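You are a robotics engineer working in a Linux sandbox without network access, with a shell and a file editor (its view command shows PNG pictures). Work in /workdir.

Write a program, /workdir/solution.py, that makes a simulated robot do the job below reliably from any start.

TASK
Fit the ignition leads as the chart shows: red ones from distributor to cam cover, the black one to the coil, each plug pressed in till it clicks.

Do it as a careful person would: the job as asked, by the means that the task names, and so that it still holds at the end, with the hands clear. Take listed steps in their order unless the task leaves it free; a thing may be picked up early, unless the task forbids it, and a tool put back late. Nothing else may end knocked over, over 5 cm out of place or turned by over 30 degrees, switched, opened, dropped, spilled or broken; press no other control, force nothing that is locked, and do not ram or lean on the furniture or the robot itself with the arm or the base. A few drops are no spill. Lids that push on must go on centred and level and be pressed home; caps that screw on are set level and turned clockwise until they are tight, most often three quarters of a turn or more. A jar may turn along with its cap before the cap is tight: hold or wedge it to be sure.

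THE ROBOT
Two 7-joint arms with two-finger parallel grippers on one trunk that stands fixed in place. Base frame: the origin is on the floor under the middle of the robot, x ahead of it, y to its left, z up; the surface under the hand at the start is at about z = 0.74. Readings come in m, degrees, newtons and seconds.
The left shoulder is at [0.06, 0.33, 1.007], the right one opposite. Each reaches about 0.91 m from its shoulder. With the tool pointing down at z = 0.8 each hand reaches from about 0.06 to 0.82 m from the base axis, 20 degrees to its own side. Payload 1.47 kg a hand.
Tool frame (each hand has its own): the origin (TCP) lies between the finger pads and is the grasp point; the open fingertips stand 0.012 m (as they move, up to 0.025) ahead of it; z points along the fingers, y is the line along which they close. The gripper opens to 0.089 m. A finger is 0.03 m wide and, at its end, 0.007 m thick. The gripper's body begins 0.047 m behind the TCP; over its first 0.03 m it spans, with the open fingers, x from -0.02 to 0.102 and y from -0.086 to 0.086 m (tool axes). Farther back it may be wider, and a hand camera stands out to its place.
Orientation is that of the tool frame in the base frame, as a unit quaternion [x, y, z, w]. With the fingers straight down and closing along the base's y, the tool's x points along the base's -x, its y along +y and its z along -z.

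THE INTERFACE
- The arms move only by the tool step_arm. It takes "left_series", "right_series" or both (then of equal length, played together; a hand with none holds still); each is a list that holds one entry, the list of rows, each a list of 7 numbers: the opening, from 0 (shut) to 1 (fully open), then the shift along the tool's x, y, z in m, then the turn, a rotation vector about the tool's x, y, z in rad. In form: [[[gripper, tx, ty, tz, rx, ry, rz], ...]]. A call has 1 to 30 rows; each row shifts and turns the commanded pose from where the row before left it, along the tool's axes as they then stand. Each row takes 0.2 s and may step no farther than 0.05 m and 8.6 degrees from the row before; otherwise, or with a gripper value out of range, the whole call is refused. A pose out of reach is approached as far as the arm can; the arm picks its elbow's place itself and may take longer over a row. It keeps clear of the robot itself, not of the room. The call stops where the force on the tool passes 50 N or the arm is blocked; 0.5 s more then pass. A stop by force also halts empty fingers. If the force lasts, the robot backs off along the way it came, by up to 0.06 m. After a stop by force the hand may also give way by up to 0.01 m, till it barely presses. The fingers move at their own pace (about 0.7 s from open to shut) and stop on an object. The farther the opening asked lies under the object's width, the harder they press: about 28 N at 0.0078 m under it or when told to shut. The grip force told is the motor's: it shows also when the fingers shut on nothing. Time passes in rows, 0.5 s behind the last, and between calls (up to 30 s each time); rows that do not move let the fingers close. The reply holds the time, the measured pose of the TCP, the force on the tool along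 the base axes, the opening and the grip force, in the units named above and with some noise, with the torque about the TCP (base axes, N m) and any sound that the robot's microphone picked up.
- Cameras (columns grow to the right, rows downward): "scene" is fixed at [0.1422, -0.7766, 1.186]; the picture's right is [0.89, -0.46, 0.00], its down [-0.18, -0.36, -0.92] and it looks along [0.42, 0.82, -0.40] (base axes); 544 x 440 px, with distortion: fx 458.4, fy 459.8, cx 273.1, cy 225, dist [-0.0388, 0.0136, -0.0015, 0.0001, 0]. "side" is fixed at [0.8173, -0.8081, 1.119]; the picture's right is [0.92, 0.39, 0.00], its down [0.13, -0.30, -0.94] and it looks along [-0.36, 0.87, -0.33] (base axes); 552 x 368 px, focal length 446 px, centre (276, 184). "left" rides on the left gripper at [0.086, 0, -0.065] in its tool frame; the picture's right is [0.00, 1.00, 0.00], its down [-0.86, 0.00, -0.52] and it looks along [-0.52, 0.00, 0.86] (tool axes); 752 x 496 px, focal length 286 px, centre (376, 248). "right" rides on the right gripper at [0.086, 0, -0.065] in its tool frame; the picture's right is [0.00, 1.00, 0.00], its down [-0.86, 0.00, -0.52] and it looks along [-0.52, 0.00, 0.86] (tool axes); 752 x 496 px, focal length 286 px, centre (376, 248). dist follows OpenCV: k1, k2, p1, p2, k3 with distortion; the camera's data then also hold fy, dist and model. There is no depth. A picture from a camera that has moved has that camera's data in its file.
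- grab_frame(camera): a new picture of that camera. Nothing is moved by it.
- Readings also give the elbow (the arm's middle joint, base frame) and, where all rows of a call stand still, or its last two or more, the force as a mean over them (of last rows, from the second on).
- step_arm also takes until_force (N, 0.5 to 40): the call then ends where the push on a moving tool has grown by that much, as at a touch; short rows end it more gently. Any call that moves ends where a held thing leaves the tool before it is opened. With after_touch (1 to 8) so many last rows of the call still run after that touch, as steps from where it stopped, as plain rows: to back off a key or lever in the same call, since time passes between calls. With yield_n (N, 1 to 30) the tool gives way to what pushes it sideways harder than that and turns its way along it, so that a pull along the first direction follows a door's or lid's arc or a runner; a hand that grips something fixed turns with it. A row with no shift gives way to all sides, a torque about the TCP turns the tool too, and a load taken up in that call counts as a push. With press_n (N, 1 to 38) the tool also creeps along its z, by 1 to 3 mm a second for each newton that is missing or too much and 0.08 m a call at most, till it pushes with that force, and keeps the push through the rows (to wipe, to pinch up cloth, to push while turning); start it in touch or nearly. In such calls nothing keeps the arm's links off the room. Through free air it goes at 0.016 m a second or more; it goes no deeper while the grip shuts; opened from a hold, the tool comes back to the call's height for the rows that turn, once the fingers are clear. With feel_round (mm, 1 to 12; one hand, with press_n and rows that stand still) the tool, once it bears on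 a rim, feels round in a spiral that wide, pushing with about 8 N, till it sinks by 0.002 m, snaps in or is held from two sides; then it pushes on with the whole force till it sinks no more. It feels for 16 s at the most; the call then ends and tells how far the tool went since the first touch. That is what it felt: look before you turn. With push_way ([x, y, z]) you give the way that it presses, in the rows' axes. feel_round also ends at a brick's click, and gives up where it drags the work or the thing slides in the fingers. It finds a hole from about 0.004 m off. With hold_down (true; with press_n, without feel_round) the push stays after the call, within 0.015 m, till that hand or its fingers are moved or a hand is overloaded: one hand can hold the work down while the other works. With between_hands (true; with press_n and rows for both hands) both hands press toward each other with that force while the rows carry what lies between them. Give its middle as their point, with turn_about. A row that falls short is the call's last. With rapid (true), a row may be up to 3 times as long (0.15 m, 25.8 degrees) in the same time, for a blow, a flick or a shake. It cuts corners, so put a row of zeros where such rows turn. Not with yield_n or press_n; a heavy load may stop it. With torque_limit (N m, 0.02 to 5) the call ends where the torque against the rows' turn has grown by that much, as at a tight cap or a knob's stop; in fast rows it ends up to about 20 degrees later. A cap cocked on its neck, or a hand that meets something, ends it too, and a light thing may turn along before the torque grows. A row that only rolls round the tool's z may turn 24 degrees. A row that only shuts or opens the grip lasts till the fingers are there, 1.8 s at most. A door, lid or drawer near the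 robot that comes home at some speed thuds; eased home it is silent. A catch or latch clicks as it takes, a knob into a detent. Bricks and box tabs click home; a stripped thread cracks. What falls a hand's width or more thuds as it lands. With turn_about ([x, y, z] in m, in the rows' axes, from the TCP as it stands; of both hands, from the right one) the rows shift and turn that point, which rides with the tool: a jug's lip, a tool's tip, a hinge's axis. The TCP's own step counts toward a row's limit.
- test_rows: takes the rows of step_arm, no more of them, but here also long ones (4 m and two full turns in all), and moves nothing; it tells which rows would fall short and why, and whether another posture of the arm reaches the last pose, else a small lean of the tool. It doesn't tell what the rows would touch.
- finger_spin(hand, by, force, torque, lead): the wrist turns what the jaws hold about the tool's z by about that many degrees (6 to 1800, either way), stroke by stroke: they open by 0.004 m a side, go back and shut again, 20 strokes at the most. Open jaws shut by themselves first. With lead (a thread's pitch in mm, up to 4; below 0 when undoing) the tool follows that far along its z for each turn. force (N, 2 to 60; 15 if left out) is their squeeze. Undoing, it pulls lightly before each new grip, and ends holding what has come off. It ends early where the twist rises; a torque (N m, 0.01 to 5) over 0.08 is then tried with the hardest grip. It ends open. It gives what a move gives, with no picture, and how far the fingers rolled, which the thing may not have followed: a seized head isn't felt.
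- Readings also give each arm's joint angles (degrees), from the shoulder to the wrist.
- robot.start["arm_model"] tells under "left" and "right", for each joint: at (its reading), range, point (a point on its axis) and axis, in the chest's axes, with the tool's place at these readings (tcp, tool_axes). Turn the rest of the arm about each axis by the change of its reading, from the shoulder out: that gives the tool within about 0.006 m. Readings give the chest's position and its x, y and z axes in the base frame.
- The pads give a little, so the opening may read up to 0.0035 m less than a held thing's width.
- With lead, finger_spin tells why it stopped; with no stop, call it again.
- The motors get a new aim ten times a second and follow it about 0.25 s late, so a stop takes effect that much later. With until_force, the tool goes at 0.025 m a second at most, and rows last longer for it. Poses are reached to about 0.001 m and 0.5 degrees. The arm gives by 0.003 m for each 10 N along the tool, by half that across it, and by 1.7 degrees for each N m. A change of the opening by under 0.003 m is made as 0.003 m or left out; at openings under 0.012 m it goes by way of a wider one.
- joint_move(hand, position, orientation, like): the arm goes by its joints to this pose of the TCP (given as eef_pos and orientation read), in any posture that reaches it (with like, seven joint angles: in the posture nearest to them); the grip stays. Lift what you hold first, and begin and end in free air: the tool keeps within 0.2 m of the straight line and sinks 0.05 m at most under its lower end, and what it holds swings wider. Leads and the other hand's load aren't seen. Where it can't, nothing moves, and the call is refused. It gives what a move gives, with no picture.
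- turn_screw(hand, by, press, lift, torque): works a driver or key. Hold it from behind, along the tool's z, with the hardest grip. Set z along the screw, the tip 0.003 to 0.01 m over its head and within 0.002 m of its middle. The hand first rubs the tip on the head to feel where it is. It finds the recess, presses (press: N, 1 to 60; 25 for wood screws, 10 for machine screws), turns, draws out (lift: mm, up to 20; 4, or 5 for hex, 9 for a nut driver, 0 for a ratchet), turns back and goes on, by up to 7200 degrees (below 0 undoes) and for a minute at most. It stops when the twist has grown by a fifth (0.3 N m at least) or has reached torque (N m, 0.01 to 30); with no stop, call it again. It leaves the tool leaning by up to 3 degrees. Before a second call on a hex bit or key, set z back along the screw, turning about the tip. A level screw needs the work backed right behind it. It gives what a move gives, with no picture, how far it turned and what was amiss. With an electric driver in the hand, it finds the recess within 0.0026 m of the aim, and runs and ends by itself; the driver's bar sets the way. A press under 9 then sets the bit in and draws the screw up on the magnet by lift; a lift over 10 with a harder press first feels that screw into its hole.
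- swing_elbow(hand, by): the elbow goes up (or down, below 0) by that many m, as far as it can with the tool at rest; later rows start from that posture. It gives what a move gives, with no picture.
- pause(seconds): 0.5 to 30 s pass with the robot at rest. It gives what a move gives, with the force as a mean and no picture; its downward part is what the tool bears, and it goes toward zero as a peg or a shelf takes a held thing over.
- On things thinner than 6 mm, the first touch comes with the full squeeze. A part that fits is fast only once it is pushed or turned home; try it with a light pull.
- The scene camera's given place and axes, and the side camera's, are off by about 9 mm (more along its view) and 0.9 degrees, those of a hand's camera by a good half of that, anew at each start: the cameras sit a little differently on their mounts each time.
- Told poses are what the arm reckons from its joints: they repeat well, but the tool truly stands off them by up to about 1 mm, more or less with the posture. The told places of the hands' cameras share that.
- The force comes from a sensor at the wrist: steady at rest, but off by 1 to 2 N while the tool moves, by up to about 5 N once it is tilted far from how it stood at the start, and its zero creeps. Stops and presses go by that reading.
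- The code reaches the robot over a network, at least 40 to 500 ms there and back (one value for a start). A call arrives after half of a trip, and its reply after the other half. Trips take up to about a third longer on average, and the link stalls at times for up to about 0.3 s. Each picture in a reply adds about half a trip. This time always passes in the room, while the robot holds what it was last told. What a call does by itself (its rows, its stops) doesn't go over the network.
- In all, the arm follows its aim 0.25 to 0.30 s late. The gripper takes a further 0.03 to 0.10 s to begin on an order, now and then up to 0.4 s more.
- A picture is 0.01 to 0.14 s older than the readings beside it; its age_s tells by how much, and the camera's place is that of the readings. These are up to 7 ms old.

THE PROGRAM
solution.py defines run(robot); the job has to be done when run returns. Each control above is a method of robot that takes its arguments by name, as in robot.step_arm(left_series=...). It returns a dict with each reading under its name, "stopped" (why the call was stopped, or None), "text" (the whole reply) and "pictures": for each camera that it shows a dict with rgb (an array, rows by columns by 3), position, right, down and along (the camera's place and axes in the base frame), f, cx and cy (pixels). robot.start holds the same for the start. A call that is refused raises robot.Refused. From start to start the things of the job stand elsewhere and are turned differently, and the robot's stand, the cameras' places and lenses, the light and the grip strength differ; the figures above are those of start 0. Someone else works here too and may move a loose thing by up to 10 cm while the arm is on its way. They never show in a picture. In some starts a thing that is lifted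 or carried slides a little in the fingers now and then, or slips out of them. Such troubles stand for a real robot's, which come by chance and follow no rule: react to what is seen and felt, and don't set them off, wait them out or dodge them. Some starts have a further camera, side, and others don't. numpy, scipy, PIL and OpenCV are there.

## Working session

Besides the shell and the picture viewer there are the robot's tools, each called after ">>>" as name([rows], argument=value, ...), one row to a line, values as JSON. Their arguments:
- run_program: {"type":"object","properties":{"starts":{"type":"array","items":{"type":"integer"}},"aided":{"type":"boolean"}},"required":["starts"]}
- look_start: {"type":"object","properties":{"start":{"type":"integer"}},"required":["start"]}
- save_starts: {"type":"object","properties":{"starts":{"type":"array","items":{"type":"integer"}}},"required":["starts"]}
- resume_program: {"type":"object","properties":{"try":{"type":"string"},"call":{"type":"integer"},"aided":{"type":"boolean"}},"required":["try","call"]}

Start 0 reads:
time: 0.0
left_eef_pos: [0.3592, 0.156, 1.1061]
left_orientation: [-0.001, 1.0, 0.0, 0.0]
left_force: [0.0, 0.0, 0.0]
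left_moment: [0.0, 0.0, 0.0]
left_opening: 0.0888
left_gripper_force: 0.1
left_joint angles: [53.0, -26.5, -17.0, 118.1, -7.5, 87.3, -142.0]
left_elbow: [0.02, 0.408, 1.2918]
right_eef_pos: [0.4285, -0.1744, 1.0423]
right_orientation: [-0.001, 1.0, 0.0, 0.0]
right_force: [0.0, 0.0, 0.0]
right_moment: [0.0, 0.0, 0.0]
right_opening: 0.0888
right_gripper_force: 0.1
right_joint angles: [82.2, -25.5, -49.0, 119.6, -19.4, 78.5, -139.9]
right_elbow: [0.0859, -0.4299, 1.286]
chest position: [-0.0, -0.0002, 1.0071]
chest axes: [[1.0, 0.0004, 0.0], [-0.0004, 1.0, 0.0], [0.0, 0.0, 1.0]]
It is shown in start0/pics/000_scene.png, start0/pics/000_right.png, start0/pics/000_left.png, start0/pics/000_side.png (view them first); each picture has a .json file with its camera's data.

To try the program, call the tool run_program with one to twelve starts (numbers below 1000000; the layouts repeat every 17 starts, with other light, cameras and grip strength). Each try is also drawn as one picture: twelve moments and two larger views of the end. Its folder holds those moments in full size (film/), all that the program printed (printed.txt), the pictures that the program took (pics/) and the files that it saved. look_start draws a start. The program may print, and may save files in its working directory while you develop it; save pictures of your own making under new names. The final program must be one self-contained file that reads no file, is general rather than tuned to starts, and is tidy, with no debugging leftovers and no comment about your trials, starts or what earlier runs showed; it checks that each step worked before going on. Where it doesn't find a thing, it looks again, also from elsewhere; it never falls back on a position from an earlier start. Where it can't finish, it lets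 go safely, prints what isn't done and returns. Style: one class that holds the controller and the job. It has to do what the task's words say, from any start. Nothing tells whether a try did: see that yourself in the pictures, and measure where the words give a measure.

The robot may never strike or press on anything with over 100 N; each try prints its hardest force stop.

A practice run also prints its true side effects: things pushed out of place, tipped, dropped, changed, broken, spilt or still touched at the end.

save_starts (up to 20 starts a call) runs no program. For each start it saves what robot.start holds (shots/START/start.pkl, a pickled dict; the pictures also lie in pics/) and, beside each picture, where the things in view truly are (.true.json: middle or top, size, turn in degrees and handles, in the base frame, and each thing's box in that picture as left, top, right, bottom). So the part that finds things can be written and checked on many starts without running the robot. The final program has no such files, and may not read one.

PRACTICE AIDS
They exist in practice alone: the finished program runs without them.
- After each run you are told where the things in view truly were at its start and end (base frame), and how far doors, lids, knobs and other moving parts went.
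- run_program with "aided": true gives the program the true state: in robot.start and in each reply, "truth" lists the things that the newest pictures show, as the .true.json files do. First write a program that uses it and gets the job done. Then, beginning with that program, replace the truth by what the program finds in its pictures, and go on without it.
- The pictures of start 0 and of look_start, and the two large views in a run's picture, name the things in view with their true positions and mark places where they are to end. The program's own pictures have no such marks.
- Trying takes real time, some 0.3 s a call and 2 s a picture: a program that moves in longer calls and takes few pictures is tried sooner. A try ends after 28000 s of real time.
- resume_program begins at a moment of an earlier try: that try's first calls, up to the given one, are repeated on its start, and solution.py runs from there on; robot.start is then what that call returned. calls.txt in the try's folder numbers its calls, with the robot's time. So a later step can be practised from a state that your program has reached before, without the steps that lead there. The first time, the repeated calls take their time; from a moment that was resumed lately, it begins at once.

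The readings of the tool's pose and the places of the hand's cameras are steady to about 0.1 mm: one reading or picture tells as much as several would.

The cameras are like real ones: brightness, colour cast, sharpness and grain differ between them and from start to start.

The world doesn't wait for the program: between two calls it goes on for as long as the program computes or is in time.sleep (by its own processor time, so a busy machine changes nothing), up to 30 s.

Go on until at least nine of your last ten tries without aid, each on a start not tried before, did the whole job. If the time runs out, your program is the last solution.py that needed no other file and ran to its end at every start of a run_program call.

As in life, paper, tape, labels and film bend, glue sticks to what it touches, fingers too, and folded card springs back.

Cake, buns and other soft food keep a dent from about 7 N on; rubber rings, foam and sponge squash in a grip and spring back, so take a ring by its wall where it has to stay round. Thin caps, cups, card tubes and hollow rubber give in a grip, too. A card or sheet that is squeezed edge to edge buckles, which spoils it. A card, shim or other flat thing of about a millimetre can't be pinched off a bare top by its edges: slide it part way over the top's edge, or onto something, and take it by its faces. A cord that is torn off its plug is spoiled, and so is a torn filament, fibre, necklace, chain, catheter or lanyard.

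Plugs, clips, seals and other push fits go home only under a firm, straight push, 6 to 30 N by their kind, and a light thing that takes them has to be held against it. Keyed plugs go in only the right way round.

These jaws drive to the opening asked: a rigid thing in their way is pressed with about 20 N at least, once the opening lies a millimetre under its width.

```bash
cd /workdir; ls -laR . | head -60; cat start0/pics/*.json; nproc; free -g; python3 -c "import cv2, numpy, scipy; print(cv2.__version__, numpy.__version__, scipy.__version__)"; pip list 2>/dev/null
```

```text
.:
total 16
drwxr-xr-x  4 agent agent 4096 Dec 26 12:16 .
drwxr-xr-x 22 root  root  4096 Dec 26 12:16 ..
drwxr-xr-x  2 agent agent 4096 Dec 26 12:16 pics
drwxr-xr-x  3 agent agent 4096 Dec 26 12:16 start0

./pics:
total 8
drwxr-xr-x 2 agent agent 4096 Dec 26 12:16 .
drwxr-xr-x 4 agent agent 4096 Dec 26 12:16 ..

./start0:
total 12
drwxr-xr-x 3 agent agent 4096 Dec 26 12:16 .
drwxr-xr-x 4 agent agent 4096 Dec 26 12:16 ..
drwxr-xr-x 2 agent agent 4096 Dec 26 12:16 pics

./start0/pics:
total 1692
drwxr-xr-x 2 agent agent   4096 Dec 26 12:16 .
drwxr-xr-x 3 agent agent   4096 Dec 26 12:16 ..
-rw-r--r-- 1 agent agent    195 Jan  1  1970 000_left.json
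-rw-r--r-- 1 agent agent 457554 Jan  1  1970 000_left.png
-rw-r--r-- 1 agent agent    197 Jan  1  1970 000_right.json
-rw-r--r-- 1 agent agent 512958 Jan  1  1970 000_right.png
-rw-r--r-- 1 agent agent    276 Jan  1  1970 000_scene.json
-rw-r--r-- 1 agent agent 381480 Jan  1  1970 000_scene.png
-rw-r--r-- 1 agent agent    197 Jan  1  1970 000_side.json
-rw-r--r-- 1 agent agent 344448 Jan  1  1970 000_side.png
{"position": [0.2725, 0.1558, 1.1703], "right": [-0.0003, 1.0, -0.0023], "down": [0.8564, 0.0015, 0.5162], "along": [0.5162, -0.0018, -0.8564], "f": 286.3, "cx": 376.0, "cy": 248.0, "age_s": 0.1}{"position": [0.3421, -0.1742, 1.1075], "right": [-0.0001, 1.0, -0.002], "down": [0.8569, 0.0011, 0.5154], "along": [0.5154, -0.0017, -0.8569], "f": 286.3, "cx": 376.0, "cy": 248.0, "age_s": 0.086}{"position": [0.1422, -0.7766, 1.186], "right": [0.8899, -0.4561, 0.0], "down": [-0.1826, -0.3563, -0.9163], "along": [0.4179, 0.8155, -0.4004], "f": 458.4, "cx": 273.1, "cy": 225.0, "fy": 459.8, "dist": [-0.0388, 0.0136, -0.0015, 0.0001, 0], "model": "radial", "age_s": 0.09}{"position": [0.8173, -0.8081, 1.119], "right": [0.9223, 0.3865, 0.0], "down": [0.1272, -0.3037, -0.9442], "along": [-0.3649, 0.8709, -0.3293], "f": 445.5, "cx": 276.0, "cy": 184.0, "age_s": 0.096}2
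               total        used        free      shared  buff/cache   available
Mem:               3           0           3           0           0           3
Swap:              0           0           0
4.12.0 2.3.5 1.16.1
```

View /workdir/start0/pics/000_scene.png

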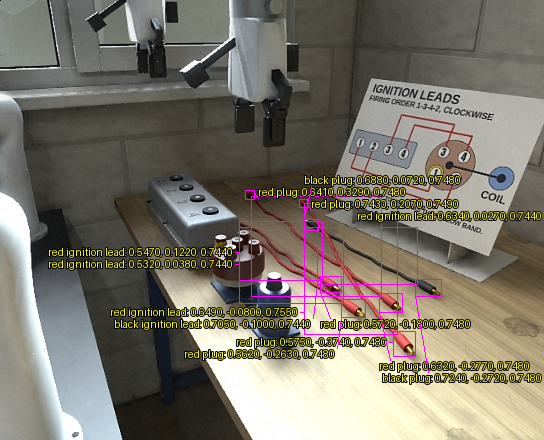

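View /workdir/start0/pics/000_right.png

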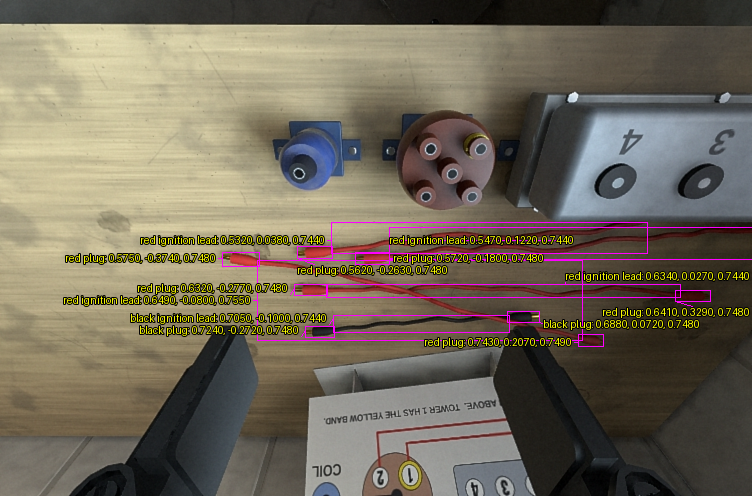

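View /workdir/start0/pics/000_left.png

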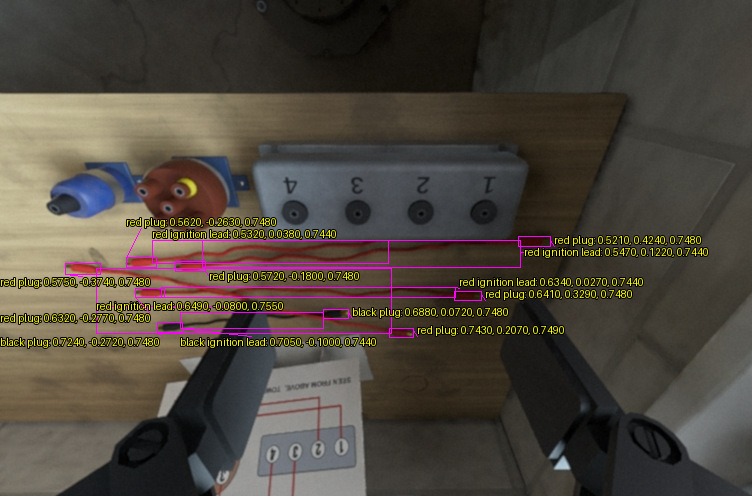

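View /workdir/start0/pics/000_side.png

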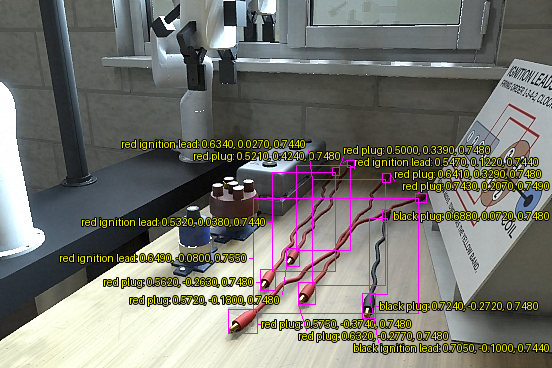

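>>> save_starts(starts=[0,1,2,3,4,5,6,7,8,9,10,11,12,13,14,15,16])

```text
shots/0: start.pkl, pics/000_scene.true.json, pics/000_right.true.json, pics/000_left.true.json, pics/000_side.true.json
shots/1: start.pkl, pics/000_scene.true.json, pics/000_right.true.json, pics/000_left.true.json, pics/000_side.true.json
shots/2: start.pkl, pics/000_scene.true.json, pics/000_right.true.json, pics/000_left.true.json, pics/000_side.true.json
shots/3: start.pkl, pics/000_scene.true.json, pics/000_right.true.json, pics/000_left.true.json, pics/000_side.true.json
shots/4: start.pkl, pics/000_scene.true.json, pics/000_right.true.json, pics/000_left.true.json, pics/000_side.true.json
shots/5: start.pkl, pics/000_scene.true.json, pics/000_right.true.json, pics/000_left.true.json, pics/000_side.true.json
shots/6: start.pkl, pics/000_scene.true.json, pics/000_right.true.json, pics/000_left.true.json, pics/000_side.true.json
shots/7: start.pkl, pics/000_scene.true.json, pics/000_right.true.json, pics/000_left.true.json, pics/000_side.true.json
shots/8: start.pkl, pics/000_scene.true.json, pics/000_right.true.json, pics/000_left.true.json, pics/000_side.true.json
shots/9: start.pkl, pics/000_scene.true.json, pics/000_right.true.json, pics/000_left.true.json, pics/000_side.true.json
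shots/10: start.pkl, pics/000_scene.true.json, pics/000_right.true.json, pics/000_left.true.json, pics/000_side.true.json
shots/11: start.pkl, pics/000_scene.true.json, pics/000_right.true.json, pics/000_left.true.json, pics/000_side.true.json
shots/12: start.pkl, pics/000_scene.true.json, pics/000_right.true.json, pics/000_left.true.json, pics/000_side.true.json
shots/13: start.pkl, pics/000_scene.true.json, pics/000_right.true.json, pics/000_left.true.json, pics/000_side.true.json
shots/14: start.pkl, pics/000_scene.true.json, pics/000_right.true.json, pics/000_left.true.json, pics/000_side.true.json
shots/15: start.pkl, pics/000_scene.true.json, pics/000_right.true.json, pics/000_left.true.json, pics/000_side.true.json
shots/16: start.pkl, pics/000_scene.true.json, pics/000_right.true.json, pics/000_left.true.json, pics/000_side.true.json
```

```bash
cd /workdir; ls -la shots/0 shots/0/pics; cat shots/0/pics/000_right.true.json; python3 -c "
import pickle
s=pickle.load(open('shots/0/start.pkl','rb'))
for k,v in s.items():
    if k=='pictures':
        for c,p in v.items(): print(c,{a:(b if a!='rgb' else b.shape) for a,b in p.items()})
    else: print(k,':',v)
"
```

```text
shots/0:
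total 3500
drwxr-xr-x  3 agent agent    4096 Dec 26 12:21 .
drwxr-xr-x 19 agent agent    4096 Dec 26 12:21 ..
drwxr-xr-x  2 agent agent    4096 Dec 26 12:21 pics
-rw-r--r--  1 agent agent 3570579 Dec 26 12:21 start.pkl

shots/0/pics:
total 1696
drwxr-xr-x 2 agent agent   4096 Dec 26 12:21 .
drwxr-xr-x 3 agent agent   4096 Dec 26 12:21 ..
-rw-r--r-- 1 agent agent    195 Jan  1  1970 000_left.json
-rw-r--r-- 1 agent agent 459380 Jan  1  1970 000_left.png
-rw-r--r-- 1 agent agent   2760 Jan  1  1970 000_left.true.json
-rw-r--r-- 1 agent agent    197 Jan  1  1970 000_right.json
-rw-r--r-- 1 agent agent 522584 Jan  1  1970 000_right.png
-rw-r--r-- 1 agent agent   2733 Jan  1  1970 000_right.true.json
-rw-r--r-- 1 agent agent    276 Jan  1  1970 000_scene.json
-rw-r--r-- 1 agent agent 374826 Jan  1  1970 000_scene.png
-rw-r--r-- 1 agent agent   2733 Jan  1  1970 000_scene.true.json
-rw-r--r-- 1 agent agent    197 Jan  1  1970 000_side.json
-rw-r--r-- 1 agent agent 330958 Jan  1  1970 000_side.png
-rw-r--r-- 1 agent agent   2791 Jan  1  1970 000_side.true.json
{"time_s": 0.0, "things": [{"name": "red ignition lead", "centre": [0.649, -0.08, 0.755], "corners": [[0.58, -0.351, 0.748], [0.58, -0.351, 0.748], [0.736, 0.185, 0.751], [0.736, 0.185, 0.751]], "top_z": 0.771, "box": [257, 260, 582, 340]}, {"name": "red plug", "centre": [0.743, 0.207, 0.749], "size": [0.016, 0.016, 0.05], "yaw": 164.0, "tilt": 84, "foot_top_z": [0.737, 0.761], "box": [578, 334, 603, 346]}, {"name": "red plug", "centre": [0.575, -0.374, 0.748], "size": [0.016, 0.016, 0.05], "yaw": -12.0, "tilt": 90, "foot_top_z": [0.738, 0.758], "box": [222, 252, 259, 266]}, {"name": "red ignition lead", "centre": [0.547, 0.122, 0.744], "corners": [[0.523, 0.401, 0.748], [0.57, -0.157, 0.748], [0.57, -0.157, 0.748], [0.523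, 0.401, 0.748]], "top_z": 0.748, "box": [389, 227, 752, 259]}, {"name": "red plug", "centre": [0.521, 0.424, 0.748], "size": [0.016, 0.016, 0.05], "yaw": -2.0, "tilt": 90, "foot_top_z": [0.74, 0.756]}, {"name": "red plug", "centre": [0.572, -0.18, 0.748], "size": [0.016, 0.016, 0.05], "yaw": 2.0, "tilt": 90, "foot_top_z": [0.74, 0.756], "box": [355, 252, 389, 264]}, {"name": "red ignition lead", "centre": [0.532, 0.038, 0.744], "corners": [[0.503, 0.317, 0.748], [0.56, -0.241, 0.748], [0.56, -0.241, 0.748], [0.503, 0.317, 0.748]], "top_z": 0.748, "box": [331, 222, 647, 253]}, {"name": "red plug", "centre": [0.5, 0.339, 0.748], "size": [0.016, 0.016, 0.05], "yaw": -141.0, "tilt": 90, "foot_top_z": [0.74, 0.756]}, {"name": "red plug", "centre": [0.562, -0.263, 0.748], "size": [0.016, 0.016, 0.05], "yaw": -2.0, "tilt": 90, "foot_top_z": [0.74, 0.756], "box": [297, 246, 332, 258]}, {"name": "red ignition lead", "centre": [0.634, 0.027, 0.744], "corners": [[0.64, 0.306, 0.748], [0.632, -0.254, 0.748], [0.632, -0.254, 0.748], [0.64, 0.306, 0.748]], "top_z": 0.748, "box": [326, 284, 680, 297]}, {"name": "red plug", "centre": [0.641, 0.329, 0.748], "size": [0.016, 0.016, 0.05], "yaw": 175.0, "tilt": 90, "foot_top_z": [0.74, 0.756], "box": [675, 290, 710, 301]}, {"name": "red plug", "centre": [0.632, -0.277, 0.748], "size": [0.016, 0.016, 0.05], "yaw": 0.0, "tilt": 90, "foot_top_z": [0.74, 0.756], "box": [294, 284, 327, 295]}, {"name": "black ignition lead", "centre": [0.705, -0.1, 0.744], "corners": [[0.691, 0.05, 0.748], [0.721, -0.249, 0.748], [0.721, -0.249, 0.748], [0.691, 0.05, 0.748]], "top_z": 0.748, "box": [333, 315, 509, 332]}, {"name": "black plug", "centre": [0.688, 0.072, 0.748], "size": [0.016, 0.016, 0.05], "yaw": -174.0, "tilt": 90, "foot_top_z": [0.739, 0.757],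 "box": [507, 311, 539, 322]}, {"name": "black plug", "centre": [0.724, -0.272, 0.748], "size": [0.016, 0.016, 0.05], "yaw": 4.0, "tilt": 90, "foot_top_z": [0.74, 0.757], "box": [305, 326, 334, 337]}]}stopped : None
text : time: 0.0
left_eef_pos: [0.3592, 0.156, 1.1061]
left_orientation: [-0.001, 1.0, 0.0, 0.0]
left_force: [0.0, 0.0, 0.0]
left_moment: [0.0, 0.0, 0.0]
left_opening: 0.0888
left_gripper_force: 0.1
left_joint angles: [53.0, -26.5, -17.0, 118.1, -7.5, 87.3, -142.0]
left_elbow: [0.02, 0.408, 1.2918]
right_eef_pos: [0.4285, -0.1744, 1.0423]
right_orientation: [-0.001, 1.0, 0.0, 0.0]
right_force: [0.0, 0.0, 0.0]
right_moment: [0.0, 0.0, 0.0]
right_opening: 0.0888
right_gripper_force: 0.1
right_joint angles: [82.2, -25.5, -49.0, 119.6, -19.4, 78.5, -139.9]
right_elbow: [0.0859, -0.4299, 1.286]
chest position: [-0.0, -0.0002, 1.0071]
chest axes: [[1.0, 0.0004, 0.0], [-0.0004, 1.0, 0.0], [0.0, 0.0, 1.0]]
time : 0.0
left_eef_pos : [0.3592, 0.156, 1.1061]
left_orientation : [-0.001, 1.0, 0.0, 0.0]
left_force : [0.0, 0.0, 0.0]
left_moment : [0.0, 0.0, 0.0]
left_opening : 0.0888
left_gripper_force : 0.1
left_joint angles : [53.0, -26.5, -17.0, 118.1, -7.5, 87.3, -142.0]
left_elbow : [0.02, 0.408, 1.2918]
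right_eef_pos : [0.4285, -0.1744, 1.0423]
right_orientation : [-0.001, 1.0, 0.0, 0.0]
right_force : [0.0, 0.0, 0.0]
right_moment : [0.0, 0.0, 0.0]
right_opening : 0.0888
right_gripper_force : 0.1
right_joint angles : [82.2, -25.5, -49.0, 119.6, -19.4, 78.5, -139.9]
right_elbow : [0.0859, -0.4299, 1.286]
chest position : [-0.0, -0.0002, 1.0071]
chest axes : [[1.0, 0.0004, 0.0], [-0.0004, 1.0, 0.0], [0.0, 0.0, 1.0]]
scene {'position': array([ 0.1422, -0.7766,  1.186 ]), 'right': array([ 0.8899, -0.4561,  0.    ]), 'down': array([-0.1826, -0.3563, -0.9163]), 'along': array([ 0.4179,  0.8155, -0.4004]), 'f': 458.4, 'cx': 273.1, 'cy': 225.0, 'fy': 459.8, 'dist': array([-0.0388,  0.0136, -0.0015,  0.0001,  0.    ]), 'model': 'radial', 'age_s': 0.09, 'rgb': (440, 544, 3)}
right {'position': array([ 0.3421, -0.1742,  1.1075]), 'right': array([-1.e-04,  1.e+00, -2.e-03]), 'down': array([0.8569, 0.0011, 0.5154]), 'along': array([ 0.5154, -0.0017, -0.8569]), 'f': 286.3, 'cx': 376.0, 'cy': 248.0, 'age_s': 0.086, 'rgb': (496, 752, 3)}
left {'position': array([0.2725, 0.1558, 1.1703]), 'right': array([-3.0e-04,  1.0e+00, -2.3e-03]), 'down': array([0.8564, 0.0015, 0.5162]), 'along': array([ 0.5162, -0.0018, -0.8564]), 'f': 286.3, 'cx': 376.0, 'cy': 248.0, 'age_s': 0.1, 'rgb': (496, 752, 3)}
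side {'position': array([ 0.8173, -0.8081,  1.119 ]), 'right': array([0.9223, 0.3865, 0.    ]), 'down': array([ 0.1272, -0.3037, -0.9442]), 'along': array([-0.3649,  0.8709, -0.3293]), 'f': 445.5, 'cx': 276.0, 'cy': 184.0, 'age_s': 0.096, 'rgb': (368, 552, 3)}
arm_model : {'left': {'at': [52.95, -26.53, -17.02, 118.15, -7.5, 87.34, -141.97], 'range': [[-175.0, 175.0], [-116.0, 118.0], [-175.0, 175.0], [-3.0, 181.0], [-175.0, 175.0], [-95.0, 178.0], [-175.0, 175.0]], 'point': [[0.06, 0.33, 0.0], [0.06, 0.33, 0.0], [-0.0189, 0.4345, 0.2621], [0.0205, 0.4079, 0.2846], [0.2991, 0.2032, 0.3458], [0.2991, 0.2032, 0.3458], [0.3591, 0.1563, 0.2488]], 'axis': [[0.0, 0.0, -1.0], [0.7981, 0.6025, 0.0], [0.2691, -0.3565, -0.8947], [0.6054, 0.7851, -0.1307], [-0.7874, 0.6148, 0.0454], [0.6154, 0.7882, -0.0003], [-0.0006, 0.0008, 1.0]], 'slides': [False, False, False, False, False, False, False], 'tcp': [0.3592, 0.1562, 0.0991], 'tool_axes': [[-1.0, -0.0009, -0.0006], [-0.0009, 1.0, -0.0008], [0.0006, -0.0008, -1.0]]}, 'right': {'at': [82.17, -25.5, -48.97, 119.64, -19.37, 78.47, -139.88], 'range': [[-175.0, 175.0], [-116.0, 118.0], [-175.0, 175.0], [-3.0, 181.0], [-175.0, 175.0], [-95.0, 178.0], [-175.0, 175.0]], 'point': [[0.06, -0.33, 0.0], [0.06, -0.33, 0.0], [0.0428, -0.455, 0.2645], [0.0863, -0.4295, 0.2793], [0.3705, -0.2233, 0.2821], [0.3705, -0.2233, 0.2821], [0.4285, -0.1744, 0.1851]], 'axis': [[0.0, 0.0, 1.0], [-0.9907, 0.1363, 0.0], [-0.0587, -0.4265, 0.9026], [-0.5575, 0.764, 0.3248], [0.7487, 0.6317, -0.2008], [-0.6449, 0.7643, -0.0003], [-0.0006, -0.0008, -1.0]], 'slides': [False, False, False, False, False, False, False], 'tcp': [0.4285, -0.1745, 0.0353], 'tool_axes': [[-1.0, -0.0006, 0.0006], [-0.0006, 1.0, -0.0008], [-0.0006, -0.0008, -1.0]]}}
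```

```bash
cd /workdir; mkdir -p v; cat > mont.py <<'E'
import sys,cv2,numpy as np
def mont(files,out,cols=2,scale=1.0,labels=None):
    ims=[]
    for i,f in enumerate(files):
        im=cv2.imread(f) if isinstance(f,str) else f.copy()
        if scale!=1: im=cv2.resize(im,None,fx=scale,fy=scale,interpolation=cv2.INTER_AREA if scale<1 else cv2.INTER_CUBIC)
        l=labels[i] if labels else (f[-34:] if isinstance(f,str) else str(i))
        cv2.putText(im,l,(4,14),0,0.45,(0,255,0),1)
        ims.append(im)
    h=max(i.shape[0] for i in ims);w=max(i.shape[1] for i in ims)
    rows=(len(ims)+cols-1)//cols
    M=np.zeros((rows*h,cols*w,3),np.uint8)
    for i,im in enumerate(ims):
        M[(i//cols)*h:(i//cols)*h+im.shape[0],(i%cols)*w:(i%cols)*w+im.shape[1]]=im
    cv2.imwrite(out,M)
if __name__=='__main__':
    mont(sys.argv[4:],sys.argv[1],int(sys.argv[2]),float(sys.argv[3]))
E
python3 mont.py v/s1.png 3 1 shots/{0,1,2,3,4,5,6,7,8}/pics/000_scene.png;python3 mont.py v/s2.png 3 1 shots/{9,10,11,12,13,14,15,16}/pics/000_scene.png
```

```text
(no output)
```

View /workdir/v/s1.png

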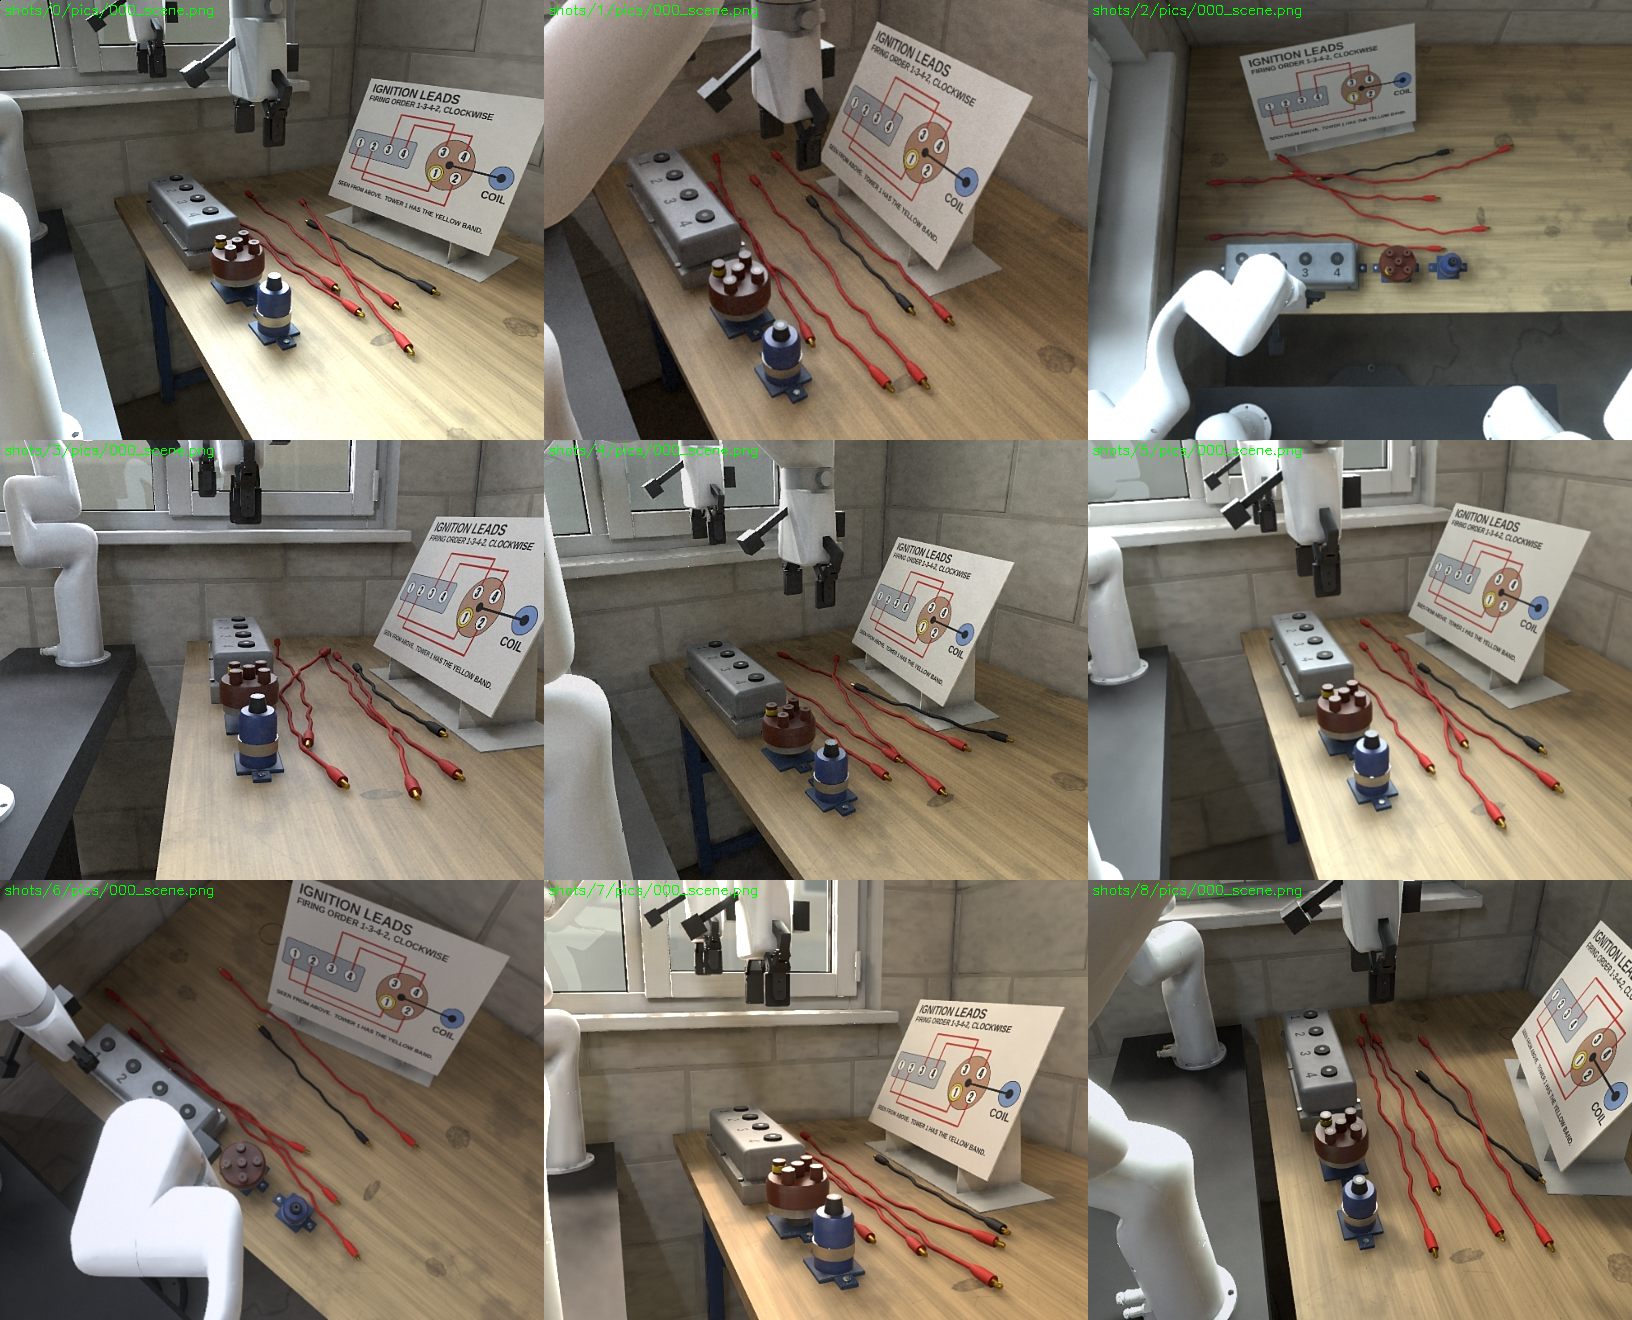

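View /workdir/v/s2.png

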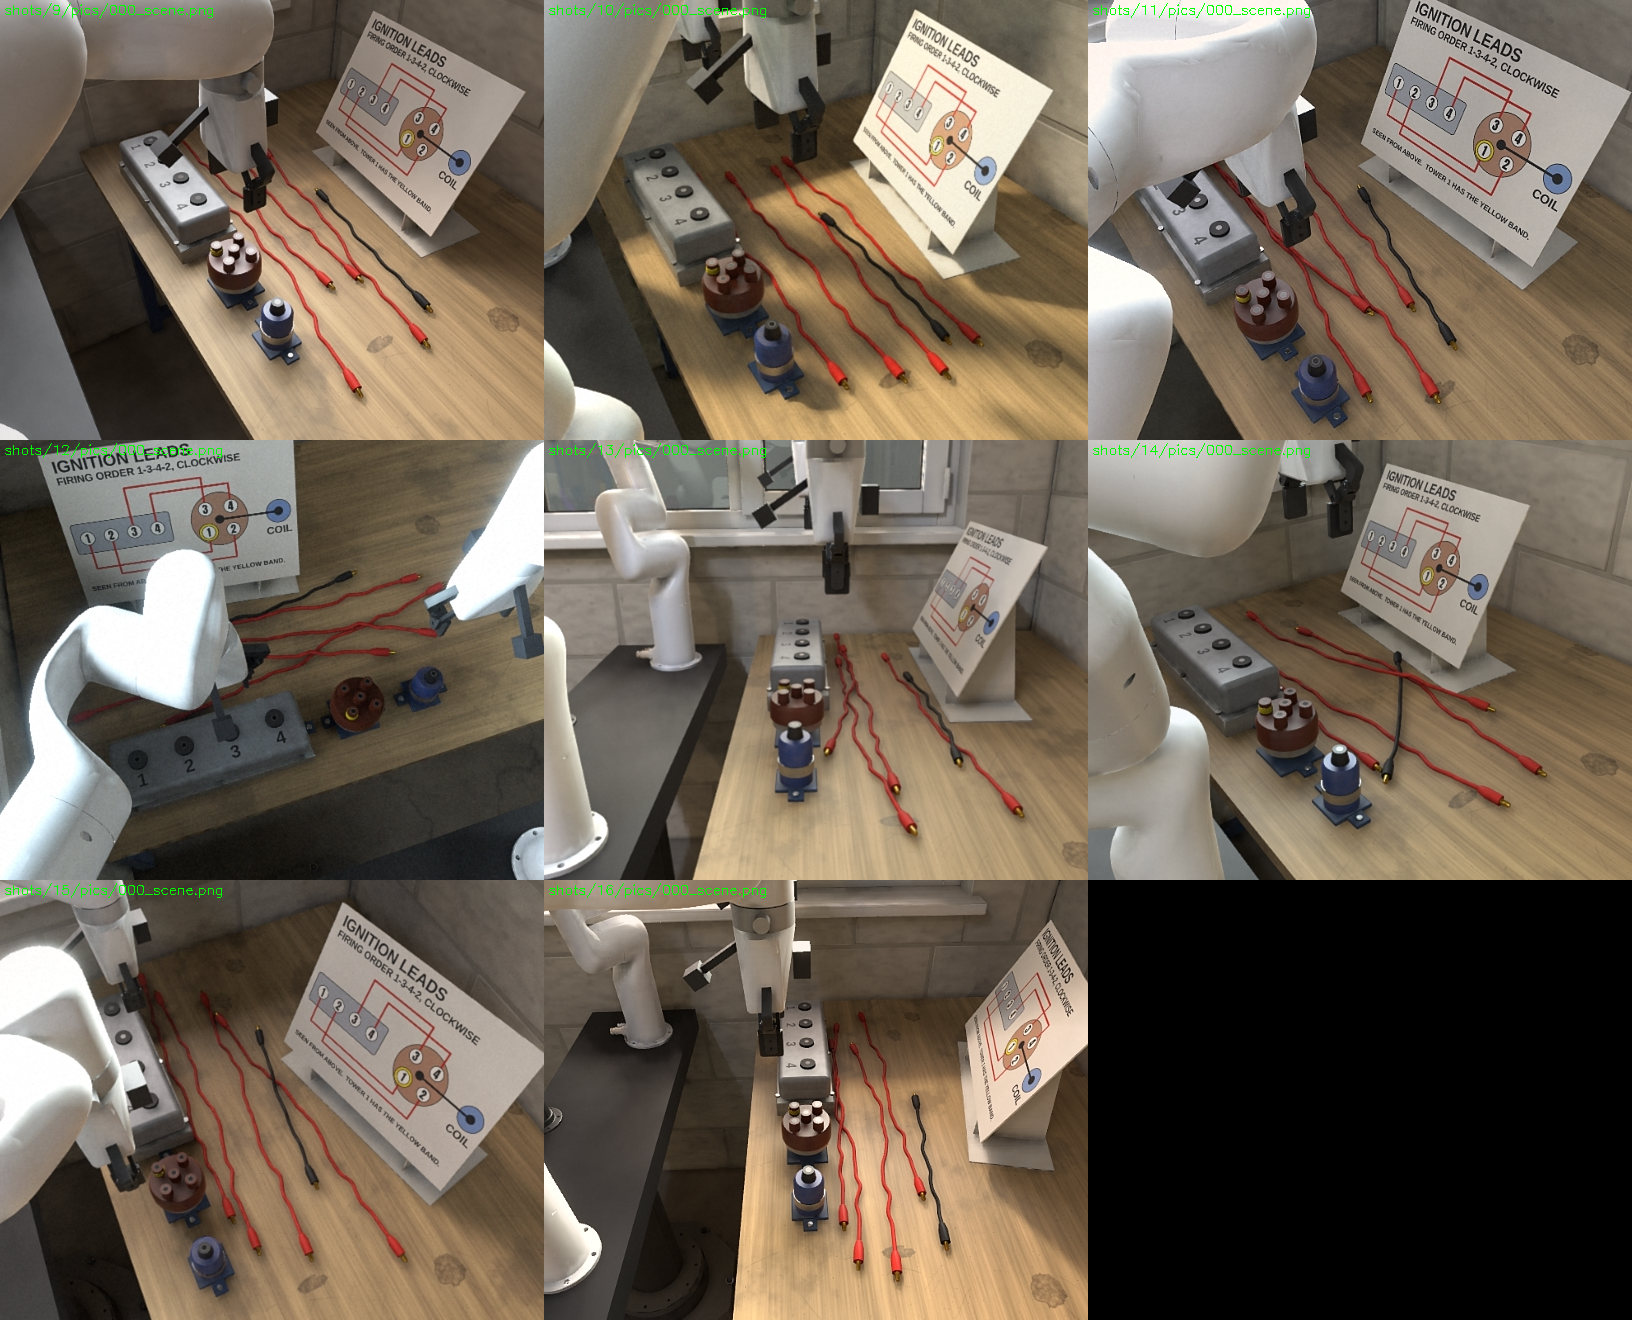

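```bash
cd /workdir; python3 mont.py v/s1.png 2 1 shots/{0,1,2,3}/pics/000_{right,left}.png;
python3 - <<'E'
import json,pickle,numpy as np
for s in range(17):
    d=pickle.load(open(f'shots/{s}/start.pkl','rb'))
    t=json.load(open(f'shots/{s}/pics/000_scene.true.json'))
    print(s,d['left_eef_pos'],d['right_eef_pos'],d['chest position'],d['chest axes'][0],list(d['pictures']),[ (k,p['f'],p['rgb'].shape[:2],'dist' in p) for k,p in d['pictures'].items() if k in('left','right')])
    print('    ',' '.join(f"{'R' if 'red' in x['name'] else 'B'}({x['centre'][0]:.3f},{x['centre'][1]:.3f},{x['centre'][2]:.3f},t{x['tilt']})" for x in t['things'] if 'plug' in x['name']))
E
```

```text
0 [0.3592, 0.156, 1.1061] [0.4285, -0.1744, 1.0423] [-0.0, -0.0002, 1.0071] [1.0, 0.0004, 0.0] ['scene', 'right', 'left', 'side'] [('right', 286.3, (496, 752), False), ('left', 286.3, (496, 752), False)]
     R(0.743,0.207,0.749,t84) R(0.575,-0.374,0.748,t90) R(0.521,0.424,0.748,t90) R(0.572,-0.180,0.748,t90) R(0.500,0.339,0.748,t90) R(0.562,-0.263,0.748,t90) R(0.641,0.329,0.748,t90) R(0.632,-0.277,0.748,t90) B(0.688,0.072,0.748,t90) B(0.724,-0.272,0.748,t90)
1 [0.4132, 0.2087, 1.0783] [0.4347, -0.1591, 1.052] [-0.0001, 0.0001, 1.007] [1.0, 0.0004, 0.0] ['scene', 'right', 'left', 'side'] [('right', 286.3, (496, 752), False), ('left', 286.3, (496, 752), False)]
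     R(0.469,0.277,0.748,t92) R(0.483,-0.328,0.748,t89) R(0.528,0.395,0.748,t90) R(0.436,-0.202,0.748,t90) R(0.562,0.258,0.748,t90) R(0.532,-0.348,0.748,t90) R(0.653,0.334,0.748,t90) R(0.644,-0.272,0.748,t90) B(0.628,0.123,0.748,t90) B(0.606,-0.222,0.748,t90)
2 [0.3385, 0.1967, 1.1242] [0.3734, -0.5798, 1.0878] [0.0001, 0.0001, 1.007] [1.0, 0.0, 0.0] ['scene', 'right', 'left', 'side'] [('right', 286.3, (496, 752), False), ('left', 286.3, (496, 752), False)]
     R(0.780,0.258,0.753,t79) R(0.575,-0.290,0.748,t90) R(0.555,0.436,0.748,t90) R(0.521,-0.167,0.748,t90) R(0.735,0.215,0.749,t85) R(0.809,-0.375,0.749,t94) R(0.711,0.442,0.748,t90) R(0.663,-0.157,0.748,t90) B(0.725,0.136,0.748,t90) B(0.799,-0.202,0.748,t89)
3 [0.3652, 0.1409, 1.1159] [0.4083, -0.218, 1.072] [0.0, -0.0001, 1.0071] [1.0, 0.0004, 0.0] ['scene', 'right', 'left', 'side'] [('right', 286.3, (496, 752), False), ('left', 286.3, (496, 752), False)]
     R(0.630,0.254,0.759,t93) R(0.517,-0.311,0.748,t90) R(0.657,0.254,0.749,t94) R(0.602,-0.348,0.748,t91) R(0.536,0.411,0.748,t90) R(0.501,-0.191,0.748,t90) R(0.631,0.290,0.748,t90) R(0.670,-0.313,0.748,t90) B(0.679,0.160,0.748,t90) B(0.708,-0.184,0.748,t90)
4 [0.3741, 0.1153, 1.115] [0.439, -0.1465, 1.048] [0.0001, -0.0001, 1.007] [1.0, 0.0004, 0.0] ['scene', 'right', 'left', 'side'] [('right', 286.3, (496, 752), False), ('left', 286.3, (496, 752), False)]
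     R(0.503,0.361,0.748,t90) R(0.521,-0.245,0.748,t90) R(0.538,0.391,0.748,t90) R(0.572,-0.214,0.748,t90) R(0.752,0.247,0.748,t87) R(0.575,-0.323,0.748,t90) R(0.639,0.350,0.748,t90) R(0.702,-0.250,0.748,t90) B(0.695,0.060,0.748,t90) B(0.792,-0.271,0.748,t90)
5 [0.4085, 0.2176, 1.0708] [0.4094, -0.2155, 1.0699] [-0.0002, -0.0001, 1.007] [1.0, 0.0004, 0.0] ['scene', 'right', 'left', 'side'] [('right', 286.3, (496, 752), False), ('left', 286.3, (496, 752), False)]
     R(0.556,0.378,0.748,t90) R(0.570,-0.228,0.748,t90) R(0.698,0.229,0.748,t90) R(0.610,-0.368,0.748,t90) R(0.628,0.263,0.748,t90) R(0.727,-0.334,0.748,t90) R(0.684,0.414,0.748,t90) R(0.656,-0.185,0.748,t89) B(0.714,0.099,0.748,t90) B(0.765,-0.243,0.748,t90)
6 [0.4083, 0.2177, 1.0264] [0.3685, -0.1317, 1.1072] [-0.0002, -0.0001, 1.0068] [1.0, 0.0004, 0.0] ['scene', 'right', 'left', 'side'] [('right', 286.3, (496, 752), False), ('left', 286.3, (496, 752), False)]
     R(0.561,0.213,0.748,t90) R(0.486,-0.384,0.748,t90) R(0.549,0.317,0.748,t90) R(0.546,-0.285,0.748,t90) R(0.591,0.435,0.748,t90) R(0.585,-0.166,0.749,t87) R(0.814,0.259,0.748,t90) R(0.753,-0.344,0.748,t90) B(0.753,0.080,0.748,t90) B(0.691,-0.261,0.748,t90)
7 [0.3479, 0.1783, 1.1296] [0.3677, -0.1337, 1.0859] [-0.0001, -0.0, 1.007] [1.0, 0.0004, 0.0] ['scene', 'right', 'left', 'side'] [('right', 286.3, (496, 752), False), ('left', 286.3, (496, 752), False)]
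     R(0.517,0.254,0.748,t90) R(0.583,-0.348,0.748,t90) R(0.491,0.418,0.748,t90) R(0.496,-0.188,0.748,t90) R(0.590,0.333,0.748,t90) R(0.652,-0.265,0.748,t90) R(0.549,0.360,0.748,t90) R(0.545,-0.247,0.748,t90) B(0.676,0.109,0.748,t90) B(0.691,-0.236,0.748,t90)
8 [0.4258, 0.1817, 1.0258] [0.3593, -0.1563, 1.1149] [0.0, 0.0001, 1.0069] [1.0, 0.0, 0.0] ['scene', 'right', 'left', 'side'] [('right', 286.3, (496, 752), False), ('left', 286.3, (496, 752), False)]
     R(0.447,0.289,0.748,t90) R(0.416,-0.316,0.748,t90) R(0.480,0.405,0.748,t90) R(0.462,-0.201,0.748,t90) R(0.488,0.293,0.748,t90) R(0.524,-0.312,0.748,t90) R(0.597,0.255,0.748,t90) R(0.590,-0.348,0.748,t90) B(0.545,0.113,0.748,t90) B(0.640,-0.220,0.748,t90)
9 [0.3941, 0.2428, 1.0956] [0.447, -0.1231, 1.0331] [0.0, 0.0, 1.0071] [1.0, 0.0, 0.0] ['scene', 'right', 'left', 'side'] [('right', 286.3, (496, 752), False), ('left', 286.3, (496, 752), False)]
     R(0.545,0.269,0.748,t90) R(0.524,-0.332,0.748,t90) R(0.588,0.468,0.748,t90) R(0.615,-0.137,0.748,t90) R(0.746,0.279,0.748,t90) R(0.676,-0.322,0.748,t90) R(0.662,0.454,0.748,t90) R(0.671,-0.152,0.748,t90) B(0.761,0.074,0.748,t90) B(0.733,-0.271,0.748,t90)
10 [0.4086, 0.2721, 1.0498] [0.3826, -0.085, 1.0835] [0.0001, -0.0, 1.0071] [1.0, 0.0, 0.0] ['scene', 'right', 'left', 'side'] [('right', 286.3, (496, 752), False), ('left', 286.3, (496, 752), False)]
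     R(0.404,0.401,0.748,t90) R(0.392,-0.205,0.748,t90) R(0.468,0.368,0.748,t90) R(0.469,-0.238,0.748,t90) R(0.565,0.340,0.748,t90) R(0.527,-0.264,0.748,t90) R(0.606,0.363,0.748,t90) R(0.608,-0.242,0.748,t90) B(0.571,0.130,0.748,t90) B(0.571,-0.216,0.748,t90)
11 [0.4407, 0.1415, 1.0292] [0.4301, -0.1718, 1.0613] [-0.0001, 0.0001, 1.007] [1.0, 0.0004, 0.0] ['scene', 'right', 'left', 'side'] [('right', 286.3, (496, 752), False), ('left', 286.3, (496, 752), False)]
     R(0.527,0.324,0.761,t97) R(0.476,-0.275,0.748,t90) R(0.501,0.442,0.749,t92) R(0.560,-0.159,0.748,t90) R(0.693,0.250,0.750,t88) R(0.553,-0.334,0.748,t90) R(0.679,0.410,0.748,t90) R(0.626,-0.193,0.748,t90) B(0.718,0.051,0.748,t90) B(0.632,-0.285,0.748,t90)
12 [0.441, 0.1414, 1.0266] [0.4062, -0.2209, 1.0951] [-0.0001, 0.0001, 1.007] [1.0, 0.0004, 0.0] ['scene', 'right', 'left', 'side'] [('right', 286.3, (496, 752), False), ('left', 286.3, (496, 752), False)]
     R(0.508,0.224,0.748,t90) R(0.625,-0.370,0.748,t90) R(0.568,0.391,0.748,t90) R(0.521,-0.207,0.749,t87) R(0.670,0.276,0.748,t90) R(0.662,-0.330,0.748,t90) R(0.627,0.276,0.748,t90) R(0.531,-0.315,0.748,t88) B(0.681,0.144,0.748,t90) B(0.708,-0.200,0.748,t90)
13 [0.4027, 0.2281, 1.089] [0.4298, -0.172, 1.0533] [-0.0, -0.0002, 1.007] [1.0, 0.0004, 0.0] ['scene', 'right', 'left', 'side'] [('right', 286.3, (496, 752), False), ('left', 286.3, (496, 752), False)]
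     R(0.464,0.291,0.749,t95) R(0.522,-0.311,0.749,t95) R(0.483,0.387,0.748,t90) R(0.518,-0.218,0.748,t90) R(0.471,0.489,0.748,t90) R(0.425,-0.108,0.748,t90) R(0.582,0.321,0.748,t90) R(0.678,-0.277,0.748,t90) B(0.616,0.196,0.748,t90) B(0.633,-0.148,0.749,t85)
14 [0.3737, 0.1161, 1.1168] [0.3566, -0.163, 1.1251] [0.0, 0.0, 1.007] [1.0, 0.0, 0.0] ['scene', 'right', 'left', 'side'] [('right', 286.3, (496, 752), False), ('left', 286.3, (496, 752), False)]
     R(0.421,0.227,0.748,t90) R(0.493,-0.374,0.748,t90) R(0.386,0.399,0.748,t90) R(0.403,-0.207,0.748,t90) R(0.560,0.232,0.748,t90) R(0.589,-0.367,0.748,t90) R(0.509,0.374,0.748,t90) R(0.650,-0.209,0.749,t84) B(0.645,0.013,0.749,t87) B(0.409,-0.239,0.748,t90)
15 [0.4596, 0.1997, 1.0267] [0.3682, -0.1337, 1.1111] [-0.0001, -0.0, 1.0068] [1.0, 0.0004, 0.0] ['scene', 'right', 'left', 'side'] [('right', 286.3, (496, 752), False), ('left', 286.3, (496, 752), False)]
     R(0.535,0.414,0.748,t90) R(0.504,-0.190,0.748,t90) R(0.519,0.485,0.748,t90) R(0.486,-0.120,0.748,t90) R(0.637,0.293,0.748,t90) R(0.719,-0.306,0.748,t90) R(0.628,0.367,0.748,t90) R(0.580,-0.237,0.748,t90) B(0.696,0.218,0.748,t89) B(0.648,-0.125,0.748,t90)
16 [0.4117, 0.2104, 1.0433] [0.4257, -0.182, 1.0728] [-0.0, -0.0, 1.0072] [1.0, 0.0004, 0.0] ['scene', 'right', 'left', 'side'] [('right', 286.3, (496, 752), False), ('left', 286.3, (496, 752), False)]
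     R(0.544,0.252,0.748,t91) R(0.546,-0.351,0.748,t89) R(0.562,0.327,0.749,t84) R(0.528,-0.278,0.748,t89) R(0.599,0.230,0.748,t90) R(0.604,-0.373,0.748,t90) R(0.637,0.382,0.748,t90) R(0.674,-0.222,0.748,t90) B(0.715,0.022,0.748,t90) B(0.693,-0.324,0.748,t90)
```

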